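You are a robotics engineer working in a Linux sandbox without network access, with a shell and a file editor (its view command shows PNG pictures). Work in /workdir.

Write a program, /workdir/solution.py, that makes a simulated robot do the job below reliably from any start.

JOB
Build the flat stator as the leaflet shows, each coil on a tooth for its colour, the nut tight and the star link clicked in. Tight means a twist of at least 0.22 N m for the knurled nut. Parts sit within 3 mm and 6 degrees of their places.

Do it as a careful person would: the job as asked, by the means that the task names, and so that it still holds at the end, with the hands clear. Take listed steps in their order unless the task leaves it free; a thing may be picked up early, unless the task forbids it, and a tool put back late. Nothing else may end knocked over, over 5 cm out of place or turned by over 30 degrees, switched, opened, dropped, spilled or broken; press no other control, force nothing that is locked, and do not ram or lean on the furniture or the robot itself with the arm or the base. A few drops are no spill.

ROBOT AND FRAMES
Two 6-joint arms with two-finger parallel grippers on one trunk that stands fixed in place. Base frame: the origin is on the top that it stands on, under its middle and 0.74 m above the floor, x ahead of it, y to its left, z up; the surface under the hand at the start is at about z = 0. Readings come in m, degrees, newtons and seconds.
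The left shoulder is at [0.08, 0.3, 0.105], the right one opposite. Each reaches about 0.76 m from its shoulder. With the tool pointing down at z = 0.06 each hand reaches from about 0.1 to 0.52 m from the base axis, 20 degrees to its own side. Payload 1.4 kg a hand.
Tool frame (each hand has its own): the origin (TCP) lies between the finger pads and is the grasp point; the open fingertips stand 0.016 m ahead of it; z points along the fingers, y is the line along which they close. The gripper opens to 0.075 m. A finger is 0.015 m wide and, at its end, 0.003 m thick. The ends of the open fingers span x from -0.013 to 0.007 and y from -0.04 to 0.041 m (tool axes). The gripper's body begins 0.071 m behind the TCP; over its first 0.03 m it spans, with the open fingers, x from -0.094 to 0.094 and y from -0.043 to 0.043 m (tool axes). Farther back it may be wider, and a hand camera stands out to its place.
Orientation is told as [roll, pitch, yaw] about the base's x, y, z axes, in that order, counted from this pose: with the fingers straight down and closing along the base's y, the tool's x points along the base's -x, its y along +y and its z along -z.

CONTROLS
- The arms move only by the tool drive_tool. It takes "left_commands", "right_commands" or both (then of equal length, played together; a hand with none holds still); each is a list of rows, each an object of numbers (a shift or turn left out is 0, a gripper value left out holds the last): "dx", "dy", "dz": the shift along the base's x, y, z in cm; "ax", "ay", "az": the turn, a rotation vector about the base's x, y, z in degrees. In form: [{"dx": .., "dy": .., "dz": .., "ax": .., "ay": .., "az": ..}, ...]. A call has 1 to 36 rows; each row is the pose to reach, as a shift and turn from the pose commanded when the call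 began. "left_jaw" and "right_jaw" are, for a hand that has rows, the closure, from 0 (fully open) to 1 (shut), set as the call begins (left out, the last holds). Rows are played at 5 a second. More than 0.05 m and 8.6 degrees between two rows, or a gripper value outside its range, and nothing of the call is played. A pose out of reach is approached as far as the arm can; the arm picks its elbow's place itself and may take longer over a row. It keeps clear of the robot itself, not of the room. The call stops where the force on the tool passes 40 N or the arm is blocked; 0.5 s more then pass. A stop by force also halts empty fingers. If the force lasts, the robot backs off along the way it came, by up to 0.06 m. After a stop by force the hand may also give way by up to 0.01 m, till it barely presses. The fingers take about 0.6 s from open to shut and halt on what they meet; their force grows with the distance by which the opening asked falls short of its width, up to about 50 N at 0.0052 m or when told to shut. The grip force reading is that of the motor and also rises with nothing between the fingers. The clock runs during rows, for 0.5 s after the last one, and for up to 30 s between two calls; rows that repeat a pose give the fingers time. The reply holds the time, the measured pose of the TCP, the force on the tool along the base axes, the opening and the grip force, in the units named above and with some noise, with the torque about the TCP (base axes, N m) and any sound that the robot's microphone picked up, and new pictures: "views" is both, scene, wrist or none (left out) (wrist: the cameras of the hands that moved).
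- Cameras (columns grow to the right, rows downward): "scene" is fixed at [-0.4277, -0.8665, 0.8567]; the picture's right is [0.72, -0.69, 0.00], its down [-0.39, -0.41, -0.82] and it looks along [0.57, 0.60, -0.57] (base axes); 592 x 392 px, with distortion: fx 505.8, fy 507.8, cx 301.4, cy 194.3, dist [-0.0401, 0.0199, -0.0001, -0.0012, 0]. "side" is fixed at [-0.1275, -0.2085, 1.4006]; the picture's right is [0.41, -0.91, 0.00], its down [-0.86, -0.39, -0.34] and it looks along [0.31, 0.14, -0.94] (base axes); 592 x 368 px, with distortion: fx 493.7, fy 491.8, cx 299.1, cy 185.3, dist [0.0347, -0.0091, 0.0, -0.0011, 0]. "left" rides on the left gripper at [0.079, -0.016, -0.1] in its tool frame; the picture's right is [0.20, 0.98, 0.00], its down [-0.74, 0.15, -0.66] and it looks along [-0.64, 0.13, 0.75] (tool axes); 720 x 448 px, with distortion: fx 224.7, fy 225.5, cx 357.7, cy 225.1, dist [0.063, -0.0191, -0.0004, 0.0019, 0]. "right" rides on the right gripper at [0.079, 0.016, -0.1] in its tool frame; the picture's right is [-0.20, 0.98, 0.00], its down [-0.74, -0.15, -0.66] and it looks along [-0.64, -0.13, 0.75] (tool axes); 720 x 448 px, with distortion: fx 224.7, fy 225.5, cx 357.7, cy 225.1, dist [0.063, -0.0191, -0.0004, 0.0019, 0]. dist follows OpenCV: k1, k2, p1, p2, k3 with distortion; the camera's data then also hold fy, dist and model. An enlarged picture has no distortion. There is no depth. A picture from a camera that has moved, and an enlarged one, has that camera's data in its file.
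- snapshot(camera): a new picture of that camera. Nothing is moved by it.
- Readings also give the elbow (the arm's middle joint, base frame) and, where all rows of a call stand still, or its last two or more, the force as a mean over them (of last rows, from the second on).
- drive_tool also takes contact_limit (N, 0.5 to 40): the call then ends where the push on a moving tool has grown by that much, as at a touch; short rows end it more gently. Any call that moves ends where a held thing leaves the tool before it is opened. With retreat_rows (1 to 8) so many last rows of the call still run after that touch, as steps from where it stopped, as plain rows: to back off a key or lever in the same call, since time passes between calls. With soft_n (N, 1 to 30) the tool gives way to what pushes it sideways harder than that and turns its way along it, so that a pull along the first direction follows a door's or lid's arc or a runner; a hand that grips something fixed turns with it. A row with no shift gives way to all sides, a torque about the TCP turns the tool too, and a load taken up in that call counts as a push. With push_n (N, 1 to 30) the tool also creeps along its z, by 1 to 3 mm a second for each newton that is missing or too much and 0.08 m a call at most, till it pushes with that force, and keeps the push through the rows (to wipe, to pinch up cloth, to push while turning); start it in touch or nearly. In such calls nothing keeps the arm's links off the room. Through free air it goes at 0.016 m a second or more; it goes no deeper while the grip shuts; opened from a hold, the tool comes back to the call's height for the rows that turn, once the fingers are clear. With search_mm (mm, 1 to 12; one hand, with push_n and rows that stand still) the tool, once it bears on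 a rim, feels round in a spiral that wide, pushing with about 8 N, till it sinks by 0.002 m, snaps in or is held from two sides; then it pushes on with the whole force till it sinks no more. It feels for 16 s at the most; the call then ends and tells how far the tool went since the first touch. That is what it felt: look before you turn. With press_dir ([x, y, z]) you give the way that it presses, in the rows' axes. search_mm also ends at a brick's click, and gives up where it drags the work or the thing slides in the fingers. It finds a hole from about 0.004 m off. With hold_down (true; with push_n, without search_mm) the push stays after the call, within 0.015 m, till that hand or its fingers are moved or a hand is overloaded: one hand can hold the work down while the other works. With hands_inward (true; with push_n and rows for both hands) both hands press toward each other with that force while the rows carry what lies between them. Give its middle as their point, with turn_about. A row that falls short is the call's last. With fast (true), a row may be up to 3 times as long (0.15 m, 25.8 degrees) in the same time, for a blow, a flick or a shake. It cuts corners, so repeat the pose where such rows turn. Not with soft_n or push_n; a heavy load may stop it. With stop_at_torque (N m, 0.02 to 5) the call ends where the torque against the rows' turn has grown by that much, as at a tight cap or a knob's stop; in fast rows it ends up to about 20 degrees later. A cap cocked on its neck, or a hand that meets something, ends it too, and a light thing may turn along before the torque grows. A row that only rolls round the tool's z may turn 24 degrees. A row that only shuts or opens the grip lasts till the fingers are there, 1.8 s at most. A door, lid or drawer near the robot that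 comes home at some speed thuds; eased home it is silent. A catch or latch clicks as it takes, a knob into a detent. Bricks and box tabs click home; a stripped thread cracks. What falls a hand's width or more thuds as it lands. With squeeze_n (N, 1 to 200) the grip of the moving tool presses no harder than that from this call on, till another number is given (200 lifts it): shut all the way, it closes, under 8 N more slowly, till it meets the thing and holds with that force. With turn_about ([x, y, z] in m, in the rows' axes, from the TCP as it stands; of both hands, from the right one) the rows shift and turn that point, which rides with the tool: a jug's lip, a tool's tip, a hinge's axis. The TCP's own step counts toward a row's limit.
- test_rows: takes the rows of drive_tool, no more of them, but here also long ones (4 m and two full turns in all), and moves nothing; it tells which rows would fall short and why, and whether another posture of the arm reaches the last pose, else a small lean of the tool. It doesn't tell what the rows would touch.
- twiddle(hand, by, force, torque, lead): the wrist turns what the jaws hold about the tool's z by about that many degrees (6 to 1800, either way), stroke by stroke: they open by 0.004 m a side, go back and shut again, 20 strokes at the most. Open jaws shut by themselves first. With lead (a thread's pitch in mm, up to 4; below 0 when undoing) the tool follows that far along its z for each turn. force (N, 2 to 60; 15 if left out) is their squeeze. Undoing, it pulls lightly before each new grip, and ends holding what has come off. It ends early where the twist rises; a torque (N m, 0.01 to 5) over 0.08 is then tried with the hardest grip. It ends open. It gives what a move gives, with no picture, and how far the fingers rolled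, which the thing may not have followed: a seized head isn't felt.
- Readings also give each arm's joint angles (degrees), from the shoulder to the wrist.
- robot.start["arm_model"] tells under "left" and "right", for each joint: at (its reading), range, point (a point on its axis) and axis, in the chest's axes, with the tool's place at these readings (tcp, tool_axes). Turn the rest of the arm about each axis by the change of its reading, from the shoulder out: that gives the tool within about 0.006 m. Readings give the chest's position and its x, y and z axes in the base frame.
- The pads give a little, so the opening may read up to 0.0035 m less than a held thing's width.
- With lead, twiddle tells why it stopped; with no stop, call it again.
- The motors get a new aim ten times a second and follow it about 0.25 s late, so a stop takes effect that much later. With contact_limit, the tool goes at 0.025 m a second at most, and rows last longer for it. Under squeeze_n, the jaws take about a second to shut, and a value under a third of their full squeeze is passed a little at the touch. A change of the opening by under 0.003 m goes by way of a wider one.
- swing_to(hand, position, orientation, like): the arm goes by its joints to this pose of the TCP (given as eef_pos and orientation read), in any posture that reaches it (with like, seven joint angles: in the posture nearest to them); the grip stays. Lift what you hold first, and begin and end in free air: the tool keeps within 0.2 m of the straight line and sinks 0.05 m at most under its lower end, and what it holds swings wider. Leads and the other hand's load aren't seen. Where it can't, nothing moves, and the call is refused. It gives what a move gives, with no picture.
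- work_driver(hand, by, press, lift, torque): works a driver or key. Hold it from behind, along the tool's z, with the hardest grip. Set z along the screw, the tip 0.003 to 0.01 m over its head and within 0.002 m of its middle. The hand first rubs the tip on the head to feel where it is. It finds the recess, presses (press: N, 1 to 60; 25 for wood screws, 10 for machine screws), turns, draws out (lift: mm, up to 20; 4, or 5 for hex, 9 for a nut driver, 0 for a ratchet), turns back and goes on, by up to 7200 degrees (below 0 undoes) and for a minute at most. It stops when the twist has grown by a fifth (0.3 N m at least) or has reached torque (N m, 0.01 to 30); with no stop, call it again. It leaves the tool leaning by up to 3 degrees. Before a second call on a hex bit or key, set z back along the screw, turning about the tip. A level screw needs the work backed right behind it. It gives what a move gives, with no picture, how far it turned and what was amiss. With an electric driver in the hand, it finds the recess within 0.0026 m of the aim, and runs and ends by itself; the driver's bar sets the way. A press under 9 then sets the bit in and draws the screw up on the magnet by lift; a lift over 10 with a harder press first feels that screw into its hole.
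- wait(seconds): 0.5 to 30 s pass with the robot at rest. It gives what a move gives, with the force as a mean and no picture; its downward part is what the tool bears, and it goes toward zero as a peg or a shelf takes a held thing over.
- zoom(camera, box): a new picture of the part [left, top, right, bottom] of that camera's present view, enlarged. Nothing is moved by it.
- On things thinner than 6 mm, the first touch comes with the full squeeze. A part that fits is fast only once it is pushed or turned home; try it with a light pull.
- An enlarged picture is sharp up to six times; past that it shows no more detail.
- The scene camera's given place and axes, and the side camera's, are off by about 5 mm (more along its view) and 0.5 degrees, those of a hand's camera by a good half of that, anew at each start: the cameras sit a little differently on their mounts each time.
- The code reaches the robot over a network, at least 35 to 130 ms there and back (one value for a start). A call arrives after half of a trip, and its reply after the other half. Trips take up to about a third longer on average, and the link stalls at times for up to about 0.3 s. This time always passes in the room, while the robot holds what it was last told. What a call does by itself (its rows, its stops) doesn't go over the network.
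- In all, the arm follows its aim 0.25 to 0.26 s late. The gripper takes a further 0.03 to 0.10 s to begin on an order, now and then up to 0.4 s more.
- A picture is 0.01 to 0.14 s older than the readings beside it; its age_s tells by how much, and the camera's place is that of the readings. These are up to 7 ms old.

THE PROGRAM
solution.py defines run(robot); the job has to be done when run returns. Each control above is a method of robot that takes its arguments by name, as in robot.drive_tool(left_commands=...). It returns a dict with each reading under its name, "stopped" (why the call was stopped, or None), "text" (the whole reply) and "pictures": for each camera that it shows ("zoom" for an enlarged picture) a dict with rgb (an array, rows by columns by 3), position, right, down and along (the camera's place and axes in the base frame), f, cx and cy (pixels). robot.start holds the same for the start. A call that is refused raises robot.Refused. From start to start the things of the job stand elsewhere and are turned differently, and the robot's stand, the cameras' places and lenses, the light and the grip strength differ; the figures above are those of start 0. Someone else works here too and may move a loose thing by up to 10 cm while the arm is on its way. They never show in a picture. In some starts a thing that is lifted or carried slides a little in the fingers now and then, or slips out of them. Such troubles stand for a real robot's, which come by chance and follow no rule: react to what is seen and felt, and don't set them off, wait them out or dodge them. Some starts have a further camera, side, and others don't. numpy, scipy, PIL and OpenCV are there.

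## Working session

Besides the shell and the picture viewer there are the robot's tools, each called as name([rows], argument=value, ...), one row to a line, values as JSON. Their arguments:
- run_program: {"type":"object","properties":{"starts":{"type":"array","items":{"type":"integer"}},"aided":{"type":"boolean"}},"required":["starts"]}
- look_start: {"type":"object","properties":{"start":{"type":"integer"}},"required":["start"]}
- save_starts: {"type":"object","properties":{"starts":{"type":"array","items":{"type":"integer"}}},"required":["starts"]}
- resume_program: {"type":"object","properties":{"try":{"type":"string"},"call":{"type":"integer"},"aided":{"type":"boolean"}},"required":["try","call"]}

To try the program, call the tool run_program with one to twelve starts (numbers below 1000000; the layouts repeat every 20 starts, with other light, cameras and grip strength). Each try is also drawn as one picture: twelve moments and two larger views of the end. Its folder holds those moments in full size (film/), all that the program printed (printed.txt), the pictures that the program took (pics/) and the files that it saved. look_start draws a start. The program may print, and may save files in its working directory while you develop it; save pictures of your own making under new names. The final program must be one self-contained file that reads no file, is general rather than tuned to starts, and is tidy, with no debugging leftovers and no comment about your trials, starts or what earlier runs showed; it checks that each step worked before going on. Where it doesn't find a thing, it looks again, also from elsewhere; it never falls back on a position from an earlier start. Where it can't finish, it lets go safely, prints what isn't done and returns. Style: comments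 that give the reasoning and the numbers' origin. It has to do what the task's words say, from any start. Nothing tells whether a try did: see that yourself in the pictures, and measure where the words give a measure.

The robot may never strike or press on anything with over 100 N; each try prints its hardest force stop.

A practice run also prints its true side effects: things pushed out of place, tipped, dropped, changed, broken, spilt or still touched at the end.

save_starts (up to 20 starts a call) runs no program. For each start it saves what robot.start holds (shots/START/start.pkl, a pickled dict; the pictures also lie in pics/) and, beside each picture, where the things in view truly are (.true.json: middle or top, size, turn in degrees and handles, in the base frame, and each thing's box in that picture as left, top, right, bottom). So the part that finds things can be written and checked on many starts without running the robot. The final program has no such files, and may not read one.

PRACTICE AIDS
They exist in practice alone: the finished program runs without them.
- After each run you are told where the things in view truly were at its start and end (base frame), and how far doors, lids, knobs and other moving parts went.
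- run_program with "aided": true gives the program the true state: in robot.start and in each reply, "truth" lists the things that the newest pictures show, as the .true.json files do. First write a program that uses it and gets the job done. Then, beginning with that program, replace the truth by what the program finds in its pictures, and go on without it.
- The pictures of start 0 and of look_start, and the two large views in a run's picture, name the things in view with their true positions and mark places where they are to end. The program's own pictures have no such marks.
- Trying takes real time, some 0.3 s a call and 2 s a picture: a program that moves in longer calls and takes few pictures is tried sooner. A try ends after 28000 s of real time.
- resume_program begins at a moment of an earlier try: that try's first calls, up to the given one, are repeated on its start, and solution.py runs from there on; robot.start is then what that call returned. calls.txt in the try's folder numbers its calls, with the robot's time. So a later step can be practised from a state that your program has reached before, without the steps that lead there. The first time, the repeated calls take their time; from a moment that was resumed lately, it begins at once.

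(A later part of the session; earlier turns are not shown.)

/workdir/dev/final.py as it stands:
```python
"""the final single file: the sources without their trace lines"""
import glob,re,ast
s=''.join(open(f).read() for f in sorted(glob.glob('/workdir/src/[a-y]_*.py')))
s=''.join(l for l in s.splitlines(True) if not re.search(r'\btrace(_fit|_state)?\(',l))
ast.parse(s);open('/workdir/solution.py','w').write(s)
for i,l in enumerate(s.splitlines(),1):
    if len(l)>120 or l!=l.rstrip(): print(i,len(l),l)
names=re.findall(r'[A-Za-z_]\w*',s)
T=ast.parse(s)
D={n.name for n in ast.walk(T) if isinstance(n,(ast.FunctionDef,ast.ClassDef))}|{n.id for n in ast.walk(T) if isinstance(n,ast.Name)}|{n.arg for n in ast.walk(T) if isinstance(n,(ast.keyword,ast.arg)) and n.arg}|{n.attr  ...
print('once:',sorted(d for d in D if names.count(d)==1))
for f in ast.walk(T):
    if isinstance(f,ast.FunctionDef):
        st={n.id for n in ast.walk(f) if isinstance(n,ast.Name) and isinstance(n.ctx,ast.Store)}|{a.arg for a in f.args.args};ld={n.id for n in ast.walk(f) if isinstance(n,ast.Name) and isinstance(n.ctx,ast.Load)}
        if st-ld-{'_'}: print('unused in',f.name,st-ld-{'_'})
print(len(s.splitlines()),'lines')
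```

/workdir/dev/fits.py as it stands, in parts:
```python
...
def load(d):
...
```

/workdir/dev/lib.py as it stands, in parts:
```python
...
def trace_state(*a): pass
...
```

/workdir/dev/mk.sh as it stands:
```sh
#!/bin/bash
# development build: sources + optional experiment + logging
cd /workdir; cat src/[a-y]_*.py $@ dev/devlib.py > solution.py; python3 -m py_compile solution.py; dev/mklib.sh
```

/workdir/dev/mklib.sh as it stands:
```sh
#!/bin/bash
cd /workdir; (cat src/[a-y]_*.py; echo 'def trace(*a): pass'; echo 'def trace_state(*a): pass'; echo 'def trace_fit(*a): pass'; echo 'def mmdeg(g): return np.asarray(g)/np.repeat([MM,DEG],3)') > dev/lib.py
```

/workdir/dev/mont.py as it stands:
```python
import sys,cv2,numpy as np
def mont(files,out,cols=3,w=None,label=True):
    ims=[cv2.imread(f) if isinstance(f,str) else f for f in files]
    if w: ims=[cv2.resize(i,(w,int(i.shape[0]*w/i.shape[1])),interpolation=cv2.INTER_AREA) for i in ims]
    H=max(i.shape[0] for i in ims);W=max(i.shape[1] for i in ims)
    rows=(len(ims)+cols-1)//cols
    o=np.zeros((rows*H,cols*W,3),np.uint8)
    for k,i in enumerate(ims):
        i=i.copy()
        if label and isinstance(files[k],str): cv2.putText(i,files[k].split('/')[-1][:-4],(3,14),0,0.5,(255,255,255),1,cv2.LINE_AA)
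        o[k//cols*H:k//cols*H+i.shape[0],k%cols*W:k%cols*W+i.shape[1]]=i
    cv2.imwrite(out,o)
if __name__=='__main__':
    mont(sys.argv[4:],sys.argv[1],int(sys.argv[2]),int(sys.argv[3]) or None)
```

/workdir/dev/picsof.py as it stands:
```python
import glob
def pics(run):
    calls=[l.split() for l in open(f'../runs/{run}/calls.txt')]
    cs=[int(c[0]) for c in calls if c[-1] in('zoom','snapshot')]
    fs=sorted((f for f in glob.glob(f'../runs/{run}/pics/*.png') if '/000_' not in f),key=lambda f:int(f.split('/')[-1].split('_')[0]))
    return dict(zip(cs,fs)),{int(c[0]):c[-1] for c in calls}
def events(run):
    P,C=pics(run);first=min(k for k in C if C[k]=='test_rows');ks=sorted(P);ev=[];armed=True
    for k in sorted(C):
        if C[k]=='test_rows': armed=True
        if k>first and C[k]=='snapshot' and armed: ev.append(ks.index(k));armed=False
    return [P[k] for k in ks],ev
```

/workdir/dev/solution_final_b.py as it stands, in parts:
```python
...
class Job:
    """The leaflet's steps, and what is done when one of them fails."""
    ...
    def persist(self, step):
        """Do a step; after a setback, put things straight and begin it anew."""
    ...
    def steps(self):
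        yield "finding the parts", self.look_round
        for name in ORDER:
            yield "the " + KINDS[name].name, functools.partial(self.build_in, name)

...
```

run_program(starts=[401,402,403,405,406,407,408,409,410,412,415,417])

```text
start 401: the program ran to its end; ended at 753 s after 595 calls; force stops 0; side effects: none; picture: runs/038_start401/film.png
truly, at the start (base frame, m): coil middle [0.128, 0.224, 0.01], turned -126.0 degrees; coil middle [0.327, -0.122, 0.01], turned -39.0 degrees; coil middle [0.32, 0.295, 0.01], turned 70.0 degrees; coil middle [0.469, -0.116, 0.01], turned 136.0 degrees; coil middle [0.175, 0.11, 0.01], turned 167.0 degrees; coil middle [0.397, -0.346, 0.01], turned 151.0 degrees; coil middle [0.251, 0.367, 0.01], turned 89.0 degrees; coil middle [0.49, 0.149, 0.01], turned -102.0 degrees; coil middle [0.188, -0.244, 0.01], turned 2.0 degrees; clamp disc middle [0.417, 0.448, 0.008], turned 68.0 degrees; knurled nut middle [0.404, -0.153, 0.007], turned -4.0 degrees; star link middle [0.55, -0.214, 0.012], turned 99.0 degrees; stator core middle [0.355, 0.05, 0.031], turned -90.0 degrees; work gloves middle [0.624, 0.498, 0.013], turned -82.0 degrees; leaflet middle [0.632, 0.05, 0.133], turned -90.0 degrees
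truly, at the end (base frame, m): coil middle [0.393, 0.007, 0.024], turned -60.0 degrees; coil middle [0.329, 0.018, 0.024], turned -140.0 degrees; coil middle [0.329, 0.082, 0.024], turned 140.0 degrees; coil middle [0.318, 0.05, 0.024], turned 180.0 degrees; coil middle [0.415, 0.033, 0.024], turned -20.0 degrees; coil middle [0.394, 0.094, 0.024], turned 60.0 degrees; coil middle [0.359, 0.099, 0.024], turned 100.0 degrees; coil middle [0.359, 0.001, 0.024], turned -100.0 degrees; clamp disc middle [0.368, 0.05, 0.041], turned -74.0 degrees; knurled nut middle [0.368, 0.05, 0.056], turned -105.0 degrees; star link middle [0.277, 0.05, 0.033], turned -89.0 degrees; work gloves middle [0.624, 0.498, 0.013], turned -82.0 degrees; stator core middle [0.355, 0.05, 0.031], turned -90.0 degrees
Setback: the fingers can't get down to the red coil.
Setback: the right arm was stopped on its way.
Setback: the fingers can't get down to the red coil.
The stator is built.

start 402: the program ran to its end; ended at 620 s after 481 calls; force stops 0; side effects: none; picture: runs/038_start402/film.png
truly, at the start (base frame, m): coil middle [0.074, 0.127, 0.01], turned -52.0 degrees; coil middle [0.134, -0.233, 0.01], turned 83.0 degrees; coil middle [0.208, 0.294, 0.01], turned 168.0 degrees; coil middle [0.21, -0.342, 0.01], turned -20.0 degrees; coil middle [0.11, -0.027, 0.01], turned -72.0 degrees; coil middle [0.33, -0.2, 0.01], turned 79.0 degrees; coil middle [0.354, 0.094, 0.01], turned 179.0 degrees; coil middle [0.396, -0.053, 0.01], turned 171.0 degrees; coil middle [0.219, -0.209, 0.01], turned -27.0 degrees; clamp disc middle [0.352, 0.356, 0.008], turned -28.0 degrees; knurled nut middle [0.316, -0.339, 0.007], turned 0.0 degrees; star link middle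 [0.372, -0.263, 0.012], turned 176.0 degrees; work gloves middle [0.524, 0.398, 0.013], turned -82.0 degrees; leaflet middle [0.536, -0.034, 0.133], turned -90.0 degrees; stator core middle [0.255, -0.05, 0.031], turned -90.0 degrees
truly, at the end (base frame, m): coil middle [0.293, -0.007, 0.024], turned 60.0 degrees; coil middle [0.315, -0.068, 0.024], turned -20.0 degrees; coil middle [0.23, -0.018, 0.024], turned 140.0 degrees; coil middle [0.293, -0.094, 0.024], turned -60.0 degrees; coil middle [0.259, -0.001, 0.024], turned 100.0 degrees; coil middle [0.315, -0.033, 0.024], turned 20.0 degrees; coil middle [0.218, -0.05, 0.024], turned -180.0 degrees; coil middle [0.23, -0.082, 0.024], turned -140.0 degrees; coil middle [0.259, -0.099, 0.024], turned -100.0 degrees; clamp disc middle [0.268, -0.051, 0.041], turned 11.0 degrees; knurled nut middle [0.268, -0.05, 0.056], turned 36.0 degrees; star link middle [0.177, -0.05, 0.033], turned -90.0 degrees; work gloves middle [0.524, 0.398, 0.013], turned -82.0 degrees
Setback: the blue coil is not where it was.
The stator is built.

start 403: the program ran to its end; ended at 676 s after 514 calls; force stops 0; side effects: none; picture: runs/038_start403/film.png
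truly, at the start (base frame, m): coil middle [0.382, 0.065, 0.01], turned 84.0 degrees; coil middle [0.275, -0.259, 0.01], turned 145.0 degrees; coil middle [0.292, 0.175, 0.01], turned -146.0 degrees; coil middle [0.373, -0.267, 0.01], turned -12.0 degrees; coil middle [0.389, 0.173, 0.01], turned -91.0 degrees; coil middle [0.374, -0.474, 0.01], turned -160.0 degrees; coil middle [0.09, 0.139, 0.01], turned 120.0 degrees; coil middle [0.455, 0.209, 0.01], turned -159.0 degrees; coil middle [0.154, -0.347, 0.01], turned -121.0 degrees; clamp disc middle [0.176, -0.043, 0.008], turned 39.0 degrees; knurled nut middle [0.453, -0.398, 0.007], turned 100.0 degrees; star link middle [0.433, -0.317, 0.012], turned -15.0 degrees; stator core middle [0.355, -0.1, 0.031], turned -90.0 degrees; work gloves middle [0.624, 0.348, 0.013], turned -82.0 degrees; leaflet middle [0.596, -0.086, 0.133], turned -87.0 degrees
truly, at the end (base frame, m): coil middle [0.318, -0.101, 0.024], turned 180.0 degrees; coil middle [0.33, -0.132, 0.024], turned -140.0 degrees; coil middle [0.33, -0.068, 0.024], turned 140.0 degrees; coil middle [0.393, -0.144, 0.024], turned -60.0 degrees; coil middle [0.36, -0.051, 0.024], turned 100.0 degrees; coil middle [0.359, -0.15, 0.024], turned -100.0 degrees; coil middle [0.393, -0.057, 0.024], turned 60.0 degrees; coil middle [0.415, -0.117, 0.024], turned -20.0 degrees; coil middle [0.415, -0.084, 0.024], turned 20.0 degrees; clamp disc middle [0.368, -0.1, 0.041], turned 37.0 degrees; knurled nut middle [0.368, -0.1, 0.056], turned -103.0 degrees; star link middle [0.277, -0.1, 0.033], turned -90.0 degrees; work gloves middle [0.624, 0.348, 0.013], turned -82.0 degrees; stator core middle [0.354, -0.1, 0.031], turned -90.0 degrees
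The stator is built.

start 405: the program ran to its end; ended at 685 s after 549 calls; force stops 0; side effects: none; picture: runs/038_start405/film.png
truly, at the start (base frame, m): coil middle [0.271, 0.2, 0.01], turned 11.0 degrees; coil middle [0.446, -0.092, 0.01], turned -14.0 degrees; coil middle [0.314, 0.347, 0.01], turned 40.0 degrees; coil middle [0.163, -0.088, 0.01], turned -51.0 degrees; coil middle [0.477, 0.195, 0.01], turned -119.0 degrees; coil middle [0.5, 0.025, 0.01], turned -170.0 degrees; coil middle [0.48, 0.483, 0.01], turned -146.0 degrees; coil middle [0.353, 0.468, 0.01], turned -130.0 degrees; coil middle [0.222, -0.218, 0.01], turned -34.0 degrees; clamp disc middle [0.371, 0.25, 0.008], turned 155.0 degrees; knurled nut middle [0.374, -0.148, 0.007], turned -103.0 degrees; star link middle [0.45, -0.283, 0.012], turned -40.0 degrees; stator core middle [0.355, 0.05, 0.031], turned -90.0 degrees; work gloves middle [0.624, 0.498, 0.013], turned -82.0 degrees; leaflet middle [0.632, 0.05, 0.133], turned -90.0 degrees
truly, at the end (base frame, m): coil middle [0.393, 0.094, 0.024], turned 60.0 degrees; coil middle [0.415, 0.032, 0.024], turned -20.0 degrees; coil middle [0.33, 0.083, 0.024], turned 140.0 degrees; coil middle [0.392, 0.007, 0.024], turned -60.0 degrees; coil middle [0.33, 0.018, 0.024], turned -140.0 degrees; coil middle [0.415, 0.067, 0.024], turned 20.0 degrees; coil middle [0.318, 0.05, 0.024], turned -180.0 degrees; coil middle [0.36, 0.1, 0.024], turned 100.0 degrees; coil middle [0.359, 0.001, 0.024], turned -100.0 degrees; clamp disc middle [0.368, 0.05, 0.041], turned 14.0 degrees; knurled nut middle [0.368, 0.05, 0.056], turned 113.0 degrees; star link middle [0.277, 0.05, 0.033], turned -91.0 degrees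; work gloves middle [0.624, 0.498, 0.013], turned -82.0 degrees; stator core middle [0.355, 0.05, 0.031], turned -90.0 degrees
The stator is built.

start 406: the program ran to its end; ended at 676 s after 534 calls; force stops 0; side effects: none; picture: runs/038_start406/film.png
truly, at the start (base frame, m): coil middle [0.431, 0.186, 0.01], turned 35.0 degrees; coil middle [0.124, 0.06, 0.01], turned 59.0 degrees; coil middle [0.141, 0.357, 0.01], turned -176.0 degrees; coil middle [0.313, -0.375, 0.01], turned -168.0 degrees; coil middle [0.395, 0.252, 0.01], turned -82.0 degrees; coil middle [0.196, -0.246, 0.01], turned 96.0 degrees; coil middle [0.124, 0.208, 0.01], turned 3.0 degrees; coil middle [0.291, 0.261, 0.01], turned -14.0 degrees; coil middle [0.404, -0.233, 0.01], turned 52.0 degrees; clamp disc middle [0.316, 0.399, 0.008], turned -85.0 degrees; knurled nut middle [0.363, -0.134, 0.007], turned -73.0 degrees; star link middle [0.359, -0.298, 0.012], turned 123.0 degrees; stator core middle [0.305, 0.05, 0.031], turned -90.0 degrees; leaflet middle [0.58, 0.067, 0.133], turned -90.0 degrees; work gloves middle [0.574, 0.498, 0.013], turned -82.0 degrees
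truly, at the end (base frame, m): coil middle [0.342, 0.007, 0.024], turned -60.0 degrees; coil middle [0.309, 0.1, 0.024], turned 100.0 degrees; coil middle [0.365, 0.068, 0.024], turned 20.0 degrees; coil middle [0.268, 0.051, 0.024], turned 180.0 degrees; coil middle [0.28, 0.018, 0.024], turned -140.0 degrees; coil middle [0.31, 0.001, 0.024], turned -100.0 degrees; coil middle [0.343, 0.094, 0.024], turned 60.0 degrees; coil middle [0.365, 0.034, 0.024], turned -20.0 degrees; coil middle [0.279, 0.082, 0.024], turned 140.0 degrees; clamp disc middle [0.318, 0.05, 0.041], turned -46.0 degrees; knurled nut middle [0.318, 0.05, 0.056], turned -116.0 degrees; star link middle [0.227, 0.05, 0.033], turned -91.0 degrees; work gloves middle [0.574, 0.498, 0.013], turned -82.0 degrees; stator core middle [0.304, 0.05, 0.031], turned -90.0 degrees
The stator is built.

start 407: the program ran to its end; ended at 650 s after 499 calls; force stops 0; side effects: none; picture: runs/038_start407/film.png
truly, at the start (base frame, m): coil middle [0.304, 0.261, 0.01], turned -170.0 degrees; coil middle [0.241, -0.27, 0.01], turned -78.0 degrees; coil middle [0.489, -0.027, 0.01], turned -94.0 degrees; coil middle [0.411, -0.404, 0.01], turned -136.0 degrees; coil middle [0.125, 0.216, 0.01], turned -4.0 degrees; coil middle [0.474, -0.225, 0.01], turned 15.0 degrees; coil middle [0.438, 0.213, 0.01], turned 111.0 degrees; coil middle [0.219, 0.153, 0.01], turned -122.0 degrees; coil middle [0.192, 0.031, 0.01], turned 29.0 degrees; clamp disc middle [0.376, 0.39, 0.008], turned 144.0 degrees; knurled nut middle [0.384, -0.15, 0.007], turned 131.0 degrees; star link middle [0.398, -0.275, 0.012], turned 136.0 degrees; work gloves middle [0.624, 0.448, 0.013], turned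 -82.0 degrees; stator core middle [0.355, 0.0, 0.031], turned -90.0 degrees; leaflet middle [0.63, -0.014, 0.133], turned -90.0 degrees
truly, at the end (base frame, m): coil middle [0.318, 0.0, 0.024], turned 180.0 degrees; coil middle [0.329, -0.033, 0.024], turned -140.0 degrees; coil middle [0.414, 0.016, 0.024], turned 20.0 degrees; coil middle [0.393, -0.044, 0.024], turned -60.0 degrees; coil middle [0.359, 0.048, 0.024], turned 100.0 degrees; coil middle [0.359, -0.05, 0.024], turned -100.0 degrees; coil middle [0.393, 0.042, 0.024], turned 60.0 degrees; coil middle [0.414, -0.017, 0.024], turned -20.0 degrees; coil middle [0.329, 0.032, 0.024], turned 140.0 degrees; clamp disc middle [0.368, 0.0, 0.041], turned -176.0 degrees; knurled nut middle [0.368, -0.001, 0.056], turned 147.0 degrees; star link middle [0.277, -0.001, 0.033], turned -90.0 degrees; work gloves middle [0.624, 0.448, 0.013], turned -82.0 degrees
Setback: the red coil is not where it was.
Setback: the yellow coil has slipped out of the fingers.
The stator is built.

start 408: the program ran to its end; ended at 673 s after 530 calls; force stops 0; side effects: none; picture: runs/038_start408/film.png
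truly, at the start (base frame, m): coil middle [0.361, 0.267, 0.01], turned -167.0 degrees; coil middle [0.438, -0.15, 0.01], turned -8.0 degrees; coil middle [0.113, 0.024, 0.01], turned 103.0 degrees; coil middle [0.262, -0.305, 0.01], turned -152.0 degrees; coil middle [0.437, 0.02, 0.01], turned 9.0 degrees; coil middle [0.255, 0.008, 0.01], turned 132.0 degrees; coil middle [0.117, 0.158, 0.01], turned -37.0 degrees; coil middle [0.36, 0.026, 0.01], turned 160.0 degrees; coil middle [0.151, -0.26, 0.01], turned 78.0 degrees; clamp disc middle [0.404, 0.137, 0.008], turned 120.0 degrees; knurled nut middle [0.268, -0.495, 0.007], turned -92.0 degrees; star link middle [0.337, -0.393, 0.012], turned -140.0 degrees; leaflet middle [0.575, -0.213, 0.133], turned -90.0 degrees; stator core middle [0.305, -0.15, 0.031], turned -90.0 degrees; work gloves middle [0.574, 0.298, 0.013], turned -82.0 degrees
truly, at the end (base frame, m): coil middle [0.268, -0.15, 0.024], turned 180.0 degrees; coil middle [0.309, -0.101, 0.024], turned 100.0 degrees; coil middle [0.28, -0.117, 0.024], turned 140.0 degrees; coil middle [0.343, -0.193, 0.024], turned -60.0 degrees; coil middle [0.365, -0.167, 0.024], turned -21.0 degrees; coil middle [0.365, -0.133, 0.024], turned 20.0 degrees; coil middle [0.343, -0.107, 0.024], turned 60.0 degrees; coil middle [0.279, -0.181, 0.024], turned -140.0 degrees; coil middle [0.309, -0.199, 0.024], turned -100.0 degrees; clamp disc middle [0.317, -0.15, 0.041], turned 117.0 degrees; knurled nut middle [0.318, -0.15, 0.056], turned -46.0 degrees; star link middle [0.227, -0.149, 0.033], turned -90.0 degrees; work gloves middle [0.574, 0.298, 0.013], turned -82.0 degrees; stator core middle [0.304, -0.15, 0.031], turned -90.0 degrees; leaflet middle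 [0.575, -0.213, 0.133], turned -90.0 degrees
The stator is built.

start 409: the program ran to its end; ended at 655 s after 510 calls; force stops 0; side effects: none; picture: runs/038_start409/film.png
truly, at the start (base frame, m): coil middle [0.212, -0.105, 0.01], turned -12.0 degrees; coil middle [0.501, -0.422, 0.01], turned -72.0 degrees; coil middle [0.132, 0.116, 0.01], turned 108.0 degrees; coil middle [0.614, -0.332, 0.01], turned -104.0 degrees; coil middle [0.268, 0.033, 0.01], turned 101.0 degrees; coil middle [0.136, -0.218, 0.01], turned 3.0 degrees; coil middle [0.136, -0.052, 0.01], turned 86.0 degrees; coil middle [0.393, 0.058, 0.01], turned 58.0 degrees; coil middle [0.418, -0.295, 0.01], turned 27.0 degrees; clamp disc middle [0.305, 0.305, 0.008], turned 137.0 degrees; knurled nut middle [0.377, -0.427, 0.007], turned -57.0 degrees; star link middle [0.492, -0.16, 0.012], turned -48.0 degrees; stator core middle [0.355, -0.1, 0.031], turned -90.0 degrees; work gloves middle [0.624, 0.348, 0.013], turned -82.0 degrees; leaflet middle [0.628, -0.077, 0.133], turned -89.0 degrees
truly, at the end (base frame, m): coil middle [0.393, -0.143, 0.024], turned -60.0 degrees; coil middle [0.329, -0.132, 0.024], turned -140.0 degrees; coil middle [0.33, -0.068, 0.024], turned 140.0 degrees; coil middle [0.393, -0.057, 0.024], turned 60.0 degrees; coil middle [0.415, -0.117, 0.024], turned -20.0 degrees; coil middle [0.359, -0.149, 0.024], turned -100.0 degrees; coil middle [0.318, -0.101, 0.024], turned 180.0 degrees; coil middle [0.359, -0.051, 0.024], turned 100.0 degrees; coil middle [0.415, -0.084, 0.024], turned 20.0 degrees; clamp disc middle [0.369, -0.1, 0.041], turned 135.0 degrees; knurled nut middle [0.368, -0.1, 0.056], turned 131.0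 degrees; star link middle [0.277, -0.1, 0.033], turned -89.0 degrees; work gloves middle [0.624, 0.348, 0.013], turned -82.0 degrees; stator core middle [0.354, -0.1, 0.031], turned -90.0 degrees
The stator is built.

start 410: the program ran to its end; ended at 627 s after 499 calls; force stops 0; side effects: none; picture: runs/038_start410/film.png
truly, at the start (base frame, m): coil middle [0.153, 0.225, 0.01], turned 64.0 degrees; coil middle [0.021, -0.125, 0.01], turned -123.0 degrees; coil middle [0.373, 0.207, 0.01], turned 141.0 degrees; coil middle [0.127, -0.179, 0.01], turned 118.0 degrees; coil middle [0.301, 0.418, 0.01], turned -50.0 degrees; coil middle [0.324, -0.237, 0.01], turned 96.0 degrees; coil middle [0.269, 0.328, 0.01], turned -62.0 degrees; coil middle [0.14, -0.021, 0.01], turned -4.0 degrees; coil middle [0.392, -0.11, 0.01], turned -110.0 degrees; clamp disc middle [0.383, 0.318, 0.008], turned -7.0 degrees; knurled nut middle [0.238, -0.113, 0.007], turned 94.0 degrees; star link middle [0.306, -0.146, 0.012], turned -23.0 degrees; leaflet middle [0.57, 0.077, 0.133], turned -87.0 degrees; stator core middle [0.305, 0.05, 0.031], turned -90.0 degrees; work gloves middle [0.574, 0.498, 0.013], turned -82.0 degrees
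truly, at the end (base frame, m): coil middle [0.343, 0.093, 0.024], turned 60.0 degrees; coil middle [0.365, 0.033, 0.024], turned -20.0 degrees; coil middle [0.364, 0.068, 0.024], turned 20.0 degrees; coil middle [0.343, 0.006, 0.024], turned -60.0 degrees; coil middle [0.28, 0.018, 0.024], turned -140.0 degrees; coil middle [0.28, 0.082, 0.024], turned 140.0 degrees; coil middle [0.268, 0.05, 0.024], turned -180.0 degrees; coil middle [0.309, 0.099, 0.024], turned 100.0 degrees; coil middle [0.31, 0.001, 0.024], turned -100.0 degrees; clamp disc middle [0.318, 0.05, 0.041], turned -8.0 degrees; knurled nut middle [0.318, 0.05, 0.056], turned 68.0 degrees; star link middle [0.227, 0.05, 0.033], turned -90.0 degrees; work gloves middle [0.574, 0.498, 0.013], turned -82.0 degrees; stator core middle [0.304, 0.05, 0.031], turned -90.0 degrees
The stator is built.

start 412: the program ran to its end; ended at 716 s after 626 calls; force stops 0; side effects: none; picture: runs/038_start412/film.png
truly, at the start (base frame, m): coil middle [0.161, 0.221, 0.01], turned 162.0 degrees; coil middle [0.087, -0.107, 0.01], turned 99.0 degrees; coil middle [0.157, 0.048, 0.01], turned 27.0 degrees; coil middle [0.398, -0.202, 0.01], turned -34.0 degrees; coil middle [0.376, 0.134, 0.01], turned 116.0 degrees; coil middle [0.319, -0.159, 0.01], turned 70.0 degrees; coil middle [0.246, 0.373, 0.01], turned 109.0 degrees; coil middle [0.413, 0.222, 0.01], turned 94.0 degrees; coil middle [0.483, -0.237, 0.01], turned -10.0 degrees; clamp disc middle [0.346, 0.362, 0.008], turned 173.0 degrees; knurled nut middle [0.314, -0.316, 0.007], turned 146.0 degrees; star link middle [0.3, -0.425, 0.012], turned -88.0 degrees; work gloves middle [0.624, 0.448, 0.013], turned -82.0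 degrees; stator core middle [0.355, 0.0, 0.031], turned -90.0 degrees; leaflet middle [0.632, 0.0, 0.133], turned -90.0 degrees
truly, at the end (base frame, m): coil middle [0.318, 0.0, 0.024], turned -180.0 degrees; coil middle [0.33, -0.032, 0.024], turned -140.0 degrees; coil middle [0.33, 0.032, 0.024], turned 140.0 degrees; coil middle [0.393, -0.043, 0.024], turned -60.0 degrees; coil middle [0.415, -0.017, 0.024], turned -20.0 degrees; coil middle [0.416, 0.017, 0.024], turned 20.0 degrees; coil middle [0.394, 0.044, 0.024], turned 60.0 degrees; coil middle [0.36, 0.05, 0.024], turned 100.0 degrees; coil middle [0.36, -0.049, 0.024], turned -100.0 degrees; clamp disc middle [0.368, 0.0, 0.041], turned -19.0 degrees; knurled nut middle [0.368, 0.0, 0.056], turned -165.0 degrees; star link middle [0.277, 0.0, 0.033], turned -90.0 degrees; work gloves middle [0.624, 0.448, 0.013], turned -82.0 degrees
Setback: the red coil is not where it was.
Setback: the clamp disc has slipped out of the fingers.
The stator is built.

start 415: the program ran to its end; ended at 701 s after 556 calls; force stops 0; side effects: none; picture: runs/038_start415/film.png
truly, at the start (base frame, m): coil middle [0.322, 0.112, 0.01], turned -28.0 degrees; coil middle [0.516, -0.454, 0.01], turned -63.0 degrees; coil middle [0.209, 0.179, 0.01], turned -61.0 degrees; coil middle [0.303, -0.421, 0.01], turned 162.0 degrees; coil middle [0.35, 0.274, 0.01], turned -149.0 degrees; coil middle [0.202, -0.25, 0.01], turned 108.0 degrees; coil middle [0.431, 0.069, 0.01], turned -49.0 degrees; coil middle [0.164, 0.004, 0.01], turned 93.0 degrees; coil middle [0.531, -0.384, 0.01], turned -39.0 degrees; clamp disc middle [0.452, 0.323, 0.008], turned 48.0 degrees; knurled nut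 middle [0.448, -0.256, 0.007], turned 6.0 degrees; star link middle [0.307, -0.263, 0.012], turned 43.0 degrees; stator core middle [0.355, -0.1, 0.031], turned -90.0 degrees; work gloves middle [0.624, 0.348, 0.013], turned -82.0 degrees; leaflet middle [0.6, -0.082, 0.133], turned -86.0 degrees
truly, at the end (base frame, m): coil middle [0.393, -0.057, 0.024], turned 60.0 degrees; coil middle [0.415, -0.117, 0.024], turned -20.0 degrees; coil middle [0.33, -0.068, 0.024], turned 140.0 degrees; coil middle [0.318, -0.1, 0.024], turned -180.0 degrees; coil middle [0.359, -0.051, 0.024], turned 100.0 degrees; coil middle [0.415, -0.083, 0.024], turned 20.0 degrees; coil middle [0.393, -0.143, 0.024], turned -60.0 degrees; coil middle [0.33, -0.133, 0.024], turned -140.0 degrees; coil middle [0.359, -0.149, 0.024], turned -100.0 degrees; clamp disc middle [0.369, -0.1, 0.041], turned 169.0 degrees; knurled nut middle [0.368, -0.1, 0.056], turned 160.0 degrees; star link middle [0.277, -0.1, 0.033], turned -90.0 degrees; work gloves middle [0.624, 0.348, 0.013], turned -82.0 degrees; stator core middle [0.354, -0.1, 0.031], turned -90.0 degrees
Setback: the clamp disc is not where it was.
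The stator is built.

start 417: the program ran to its end; ended at 635 s after 512 calls; force stops 0; side effects: none; picture: runs/038_start417/film.png
truly, at the start (base frame, m): coil middle [0.311, 0.288, 0.01], turned 118.0 degrees; coil middle [0.169, -0.043, 0.01], turned 126.0 degrees; coil middle [0.237, 0.321, 0.01], turned -121.0 degrees; coil middle [0.17, -0.212, 0.01], turned 165.0 degrees; coil middle [0.45, 0.218, 0.01], turned 135.0 degrees; coil middle [0.291, -0.152, 0.01], turned 170.0 degrees; coil middle [0.207, 0.222, 0.01], turned 14.0 degrees; coil middle [0.345, 0.17, 0.01], turned 146.0 degrees; coil middle [0.404, -0.259, 0.01], turned -66.0 degrees; clamp disc middle [0.439, 0.324, 0.008], turned -76.0 degrees; knurled nut middle [0.493, 0.073, 0.007], turned -163.0 degrees; star link middle [0.465, -0.168, 0.012], turned -179.0 degrees; work gloves middle [0.624, 0.448, 0.013], turned -82.0 degrees; stator core middle [0.355, 0.0, 0.031], turned -90.0 degrees; leaflet middle [0.632, 0.0, 0.133], turned -90.0 degrees
truly, at the end (base frame, m): coil middle [0.392, -0.043, 0.024], turned -60.0 degrees; coil middle [0.36, 0.049, 0.024], turned 100.0 degrees; coil middle [0.33, 0.032, 0.024], turned 140.0 degrees; coil middle [0.318, 0.001, 0.024], turned -180.0 degrees; coil middle [0.415, -0.016, 0.024], turned -20.0 degrees; coil middle [0.414, 0.018, 0.024], turned 20.0 degrees; coil middle [0.393, 0.043, 0.024], turned 60.0 degrees; coil middle [0.33, -0.032, 0.024], turned -140.0 degrees; coil middle [0.359, -0.05, 0.024], turned -100.0 degrees; clamp disc middle [0.369, 0.0, 0.041], turned 45.0 degrees; knurled nut middle [0.368, 0.0, 0.056], turned -20.0 degrees; star link middle [0.277, 0.0, 0.033], turned -90.0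 degrees; work gloves middle [0.624, 0.448, 0.013], turned -82.0 degrees
Setback: the clamp disc is not where it was.
The stator is built.
```

```bash
cd /workdir/dev; ./mk.sh; cat > ../exp/first.py <<'E'

def run(robot):
    job=Job(robot)
    for name,step in list(job.steps())[:4]:
        if not job.persist(step): break
        trace_state(job)
    job.persist(job.hands_away)
E
./mk.sh exp/first.py
```

```text
(no output)
```

View /workdir/runs/038_start401/film.png

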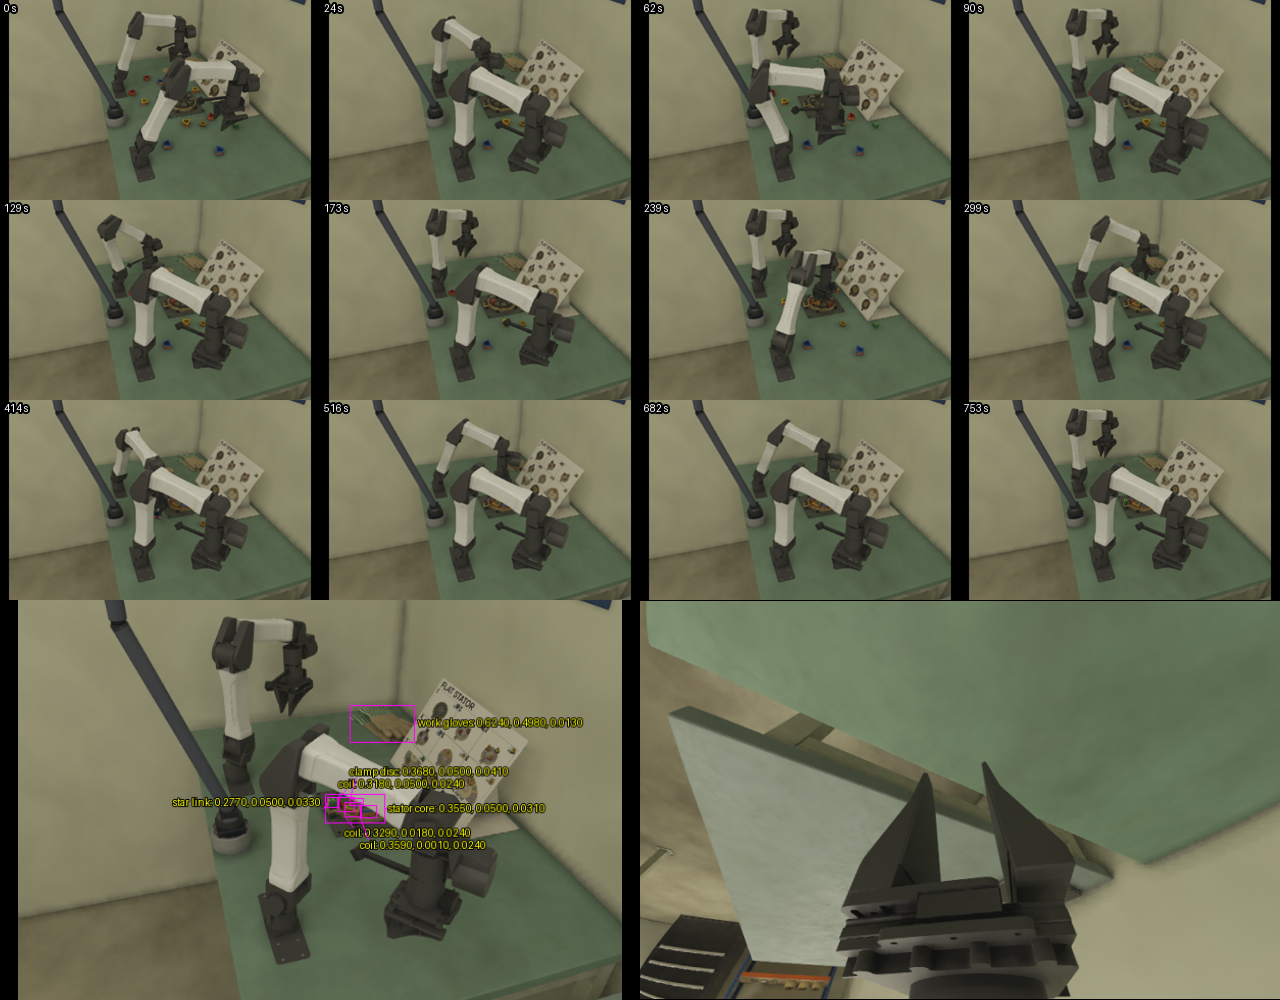

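run_program(starts=[401])

```text
start 401: the program ran to its end; ended at 212 s after 196 calls; force stops 0; side effects: none; picture: runs/039_start401/film.png
truly, at the start (base frame, m): coil middle [0.128, 0.224, 0.01], turned -126.0 degrees; coil middle [0.327, -0.122, 0.01], turned -39.0 degrees; coil middle [0.32, 0.295, 0.01], turned 70.0 degrees; coil middle [0.469, -0.116, 0.01], turned 136.0 degrees; coil middle [0.175, 0.11, 0.01], turned 167.0 degrees; coil middle [0.397, -0.346, 0.01], turned 151.0 degrees; coil middle [0.251, 0.367, 0.01], turned 89.0 degrees; coil middle [0.49, 0.149, 0.01], turned -102.0 degrees; coil middle [0.188, -0.244, 0.01], turned 2.0 degrees; clamp disc middle [0.417, 0.448, 0.008], turned 68.0 degrees; knurled nut middle [0.404, -0.153, 0.007], turned -4.0 degrees; star link middle [0.55, -0.214, 0.012], turned 99.0 degrees; stator core middle [0.355, 0.05, 0.031], turned -90.0 degrees; work gloves middle [0.624, 0.498, 0.013], turned -82.0 degrees; leaflet middle [0.632, 0.05, 0.133], turned -90.0 degrees
truly, at the end (base frame, m): coil middle [0.393, 0.007, 0.024], turned -60.0 degrees; coil middle [0.327, -0.122, 0.01], turned -39.0 degrees; coil middle [0.32, 0.295, 0.01], turned 70.0 degrees; coil middle [0.318, 0.05, 0.024], turned 180.0 degrees; coil middle [0.175, 0.11, 0.01], turned 167.0 degrees; coil middle [0.397, -0.346, 0.01], turned 151.0 degrees; coil middle [0.393, 0.094, 0.024], turned 60.0 degrees; coil middle [0.49, 0.149, 0.01], turned -102.0 degrees; coil middle [0.188, -0.244, 0.01], turned 2.0 degrees; clamp disc middle [0.417, 0.448, 0.008], turned 68.0 degrees; knurled nut middle [0.404, -0.153, 0.007], turned -4.0 degrees; star link middle [0.55, -0.214, 0.012], turned 99.0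 degrees; work gloves middle [0.624, 0.498, 0.013], turned -82.0 degrees; stator core middle [0.355, 0.05, 0.031], turned -90.0 degrees
calls 197 wall 168 cpu 22
```

```bash
cd /workdir/dev; cp solution_final_b.py ../solution.py; python3 why.py 039 4
```

```text
== 039_start401 197 calls
143 NOTE barred [140.  227.8] right 8.92
```

```bash
cd /workdir/dev; grep -E "pick|NOTE" ../runs/039_start401/trace.txt; python3 - <<'E'
import pickle,json
C=pickle.load(open('../runs/039_start401/log.pkl','rb'))
print(C[143][2]['text'][:500])
from picsof import *
from mont import mont
P,K=pics('038_start401')
T={int(l.split()[0]):l.split()[1] for l in open('../runs/038_start401/calls.txt')}
print(' '.join(f"{k}:{K[k][0]}{T[k]}" for k in range(118,190)))
ks=[k for k in P if 120<k<185]
for k in ks: print(k,P[k][-12:],[round(v,3) for v in json.load(open(P[k][:-3]+'json'))['position']])
last=[k for k in P if 440<float(T[k])<500]
mont([P[k] for k in ks][:12]+[P[k] for k in last][-18::3],'m.png',6,260)
E
```

```text
74 pick red coil right -10 0.25 [-4.6 -4.5 -1.4 -0.3  0.2  0.2]
76 pick red coil right -10 0.25 [ 0.5 -0.9  0.8 -0.2  0.1 -0.1]
78 pick red coil right -10 0.25 [ 0.1 -0.2 -0.2 -0.2  0.  -0.1]
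118 pick red coil left -10 0.25 [-1.9 -3.3  0.7  0.2  0.5 -0.4]
120 pick red coil left -10 0.25 [ 0.4 -0.2  0.2  0.3  0.4 -0.1]
143 NOTE barred [140.  227.8] right 8.92
147 pick red coil left 30 2.25 [-1.6 -3.3  3.1  0.5  0.2 -0. ]
149 pick red coil left 30 2.25 [-0.4 -0.3 -0.2  0.5  0.5 -0.3]
164 pick red coil right -10 0.25 [-3.1  5.8  2.9  0.1  0.2 -0.6]
166 pick red coil right -10 0.25 [-0.   0.1  0.1  0.2  0.3  0. ]
right hand would fall short: row 20 (row 20: the arm would meet the robot's body; short by 0.036 m and 0.0 degrees; another posture of the arm reaches the last pose)
118:z136.7 119:z136.8 120:d137.5 121:z137.6 122:z137.7 123:d139.8 124:d141.4 125:d142.3 126:d144.3 127:z144.3 128:z144.4 129:d149.3 130:d150.1 131:t150.2 132:d157.9 133:d159.1 134:z159.1 135:d159.9 136:z159.9 137:t160.0 138:d161.3 139:t161.7 140:d162.4 141:t162.7 142:d163.7 143:z163.7 144:t163.8 145:d164.8 146:d172.9 147:d174.1 148:d175.0 149:t175.1 150:d178.2 151:z178.3 152:d179.0 153:z179.1 154:t179.2 155:d181.1 156:d182.4 157:d184.3 158:z184.4 159:d188.6 160:z188.7 161:d190.4 162:d191.7 163:d192.7 164:d194.2 165:d199.2 166:t199.4 167:d204.1 168:z204.2 169:d204.9 170:z205.0 171:t205.1 172:d207.0 173:d208.3 174:d210.2 175:z210.3 176:d213.7 177:z213.7 178:z213.9 179:d215.1 180:z215.1 181:z215.2 182:d216.0 183:z216.0 184:z216.1 185:d216.9 186:z216.9 187:z217.0 188:d219.0 189:d220.5
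121 142_zoom.png [0.305, 0.136, 0.157]
122 143_zoom.png [0.305, 0.136, 0.157]
127 149_zoom.png [0.305, 0.135, 0.164]
128 150_zoom.png [0.305, 0.135, 0.164]
134 157_zoom.png [0.117, 0.245, 0.197]
136 159_zoom.png [0.117, 0.246, 0.2]
143 166_zoom.png [0.118, 0.246, 0.195]
151 175_zoom.png [0.119, 0.228, 0.201]
153 177_zoom.png [0.114, 0.222, 0.2]
158 183_zoom.png [0.115, 0.223, 0.197]
160 185_zoom.png [0.13, -0.059, 0.189]
168 195_zoom.png [0.037, -0.084, 0.148]
170 197_zoom.png [0.036, -0.078, 0.15]
175 202_zoom.png [0.037, -0.077, 0.153]
177 204_zoom.png [0.299, -0.031, 0.173]
178 205_zoom.png [0.298, -0.031, 0.174]
180 208_zoom.png [0.298, -0.031, 0.159]
181 209_zoom.png [0.298, -0.031, 0.159]
183 211_zoom.png [0.298, -0.031, 0.159]
184 212_zoom.png [0.298, -0.031, 0.159]
```

View /workdir/dev/m.png

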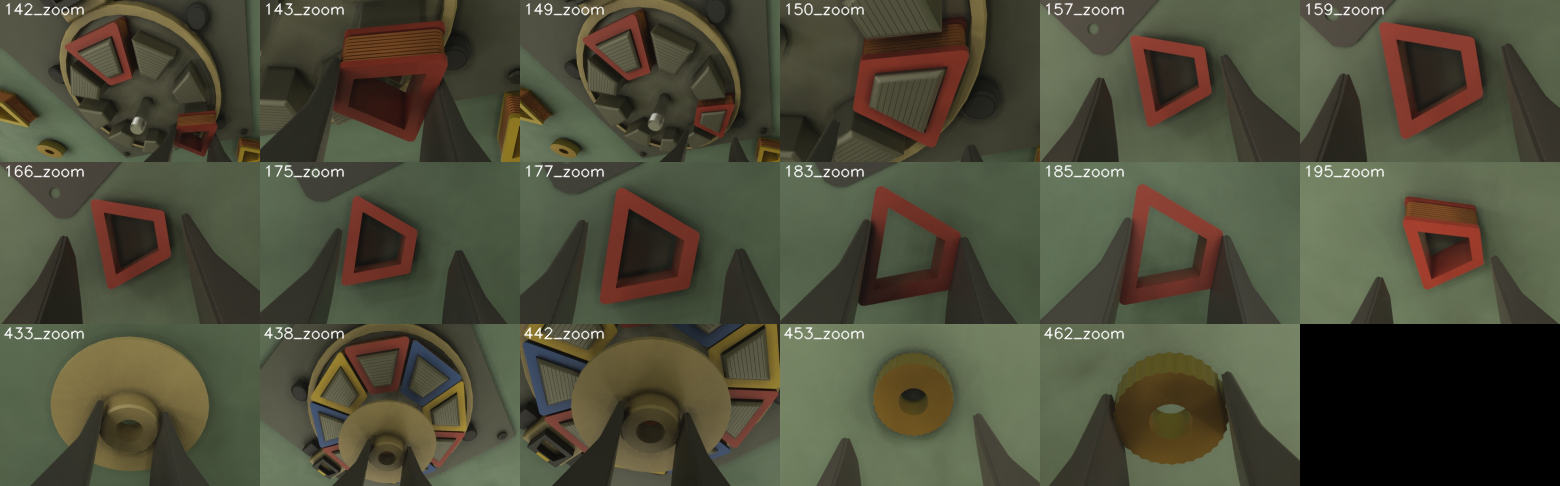

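```bash
cd /workdir/dev && python3 final.py && cmp ../solution.py solution_final_b.py && cmp ../solution.py ../runs/038_start417/solution.py && echo same
```

```text
once: ['Exception', 'default', 'dict', 'endpoint', 'f_scale', 'filter', 'id', 'loss', 'str']
2108 lines
same
```

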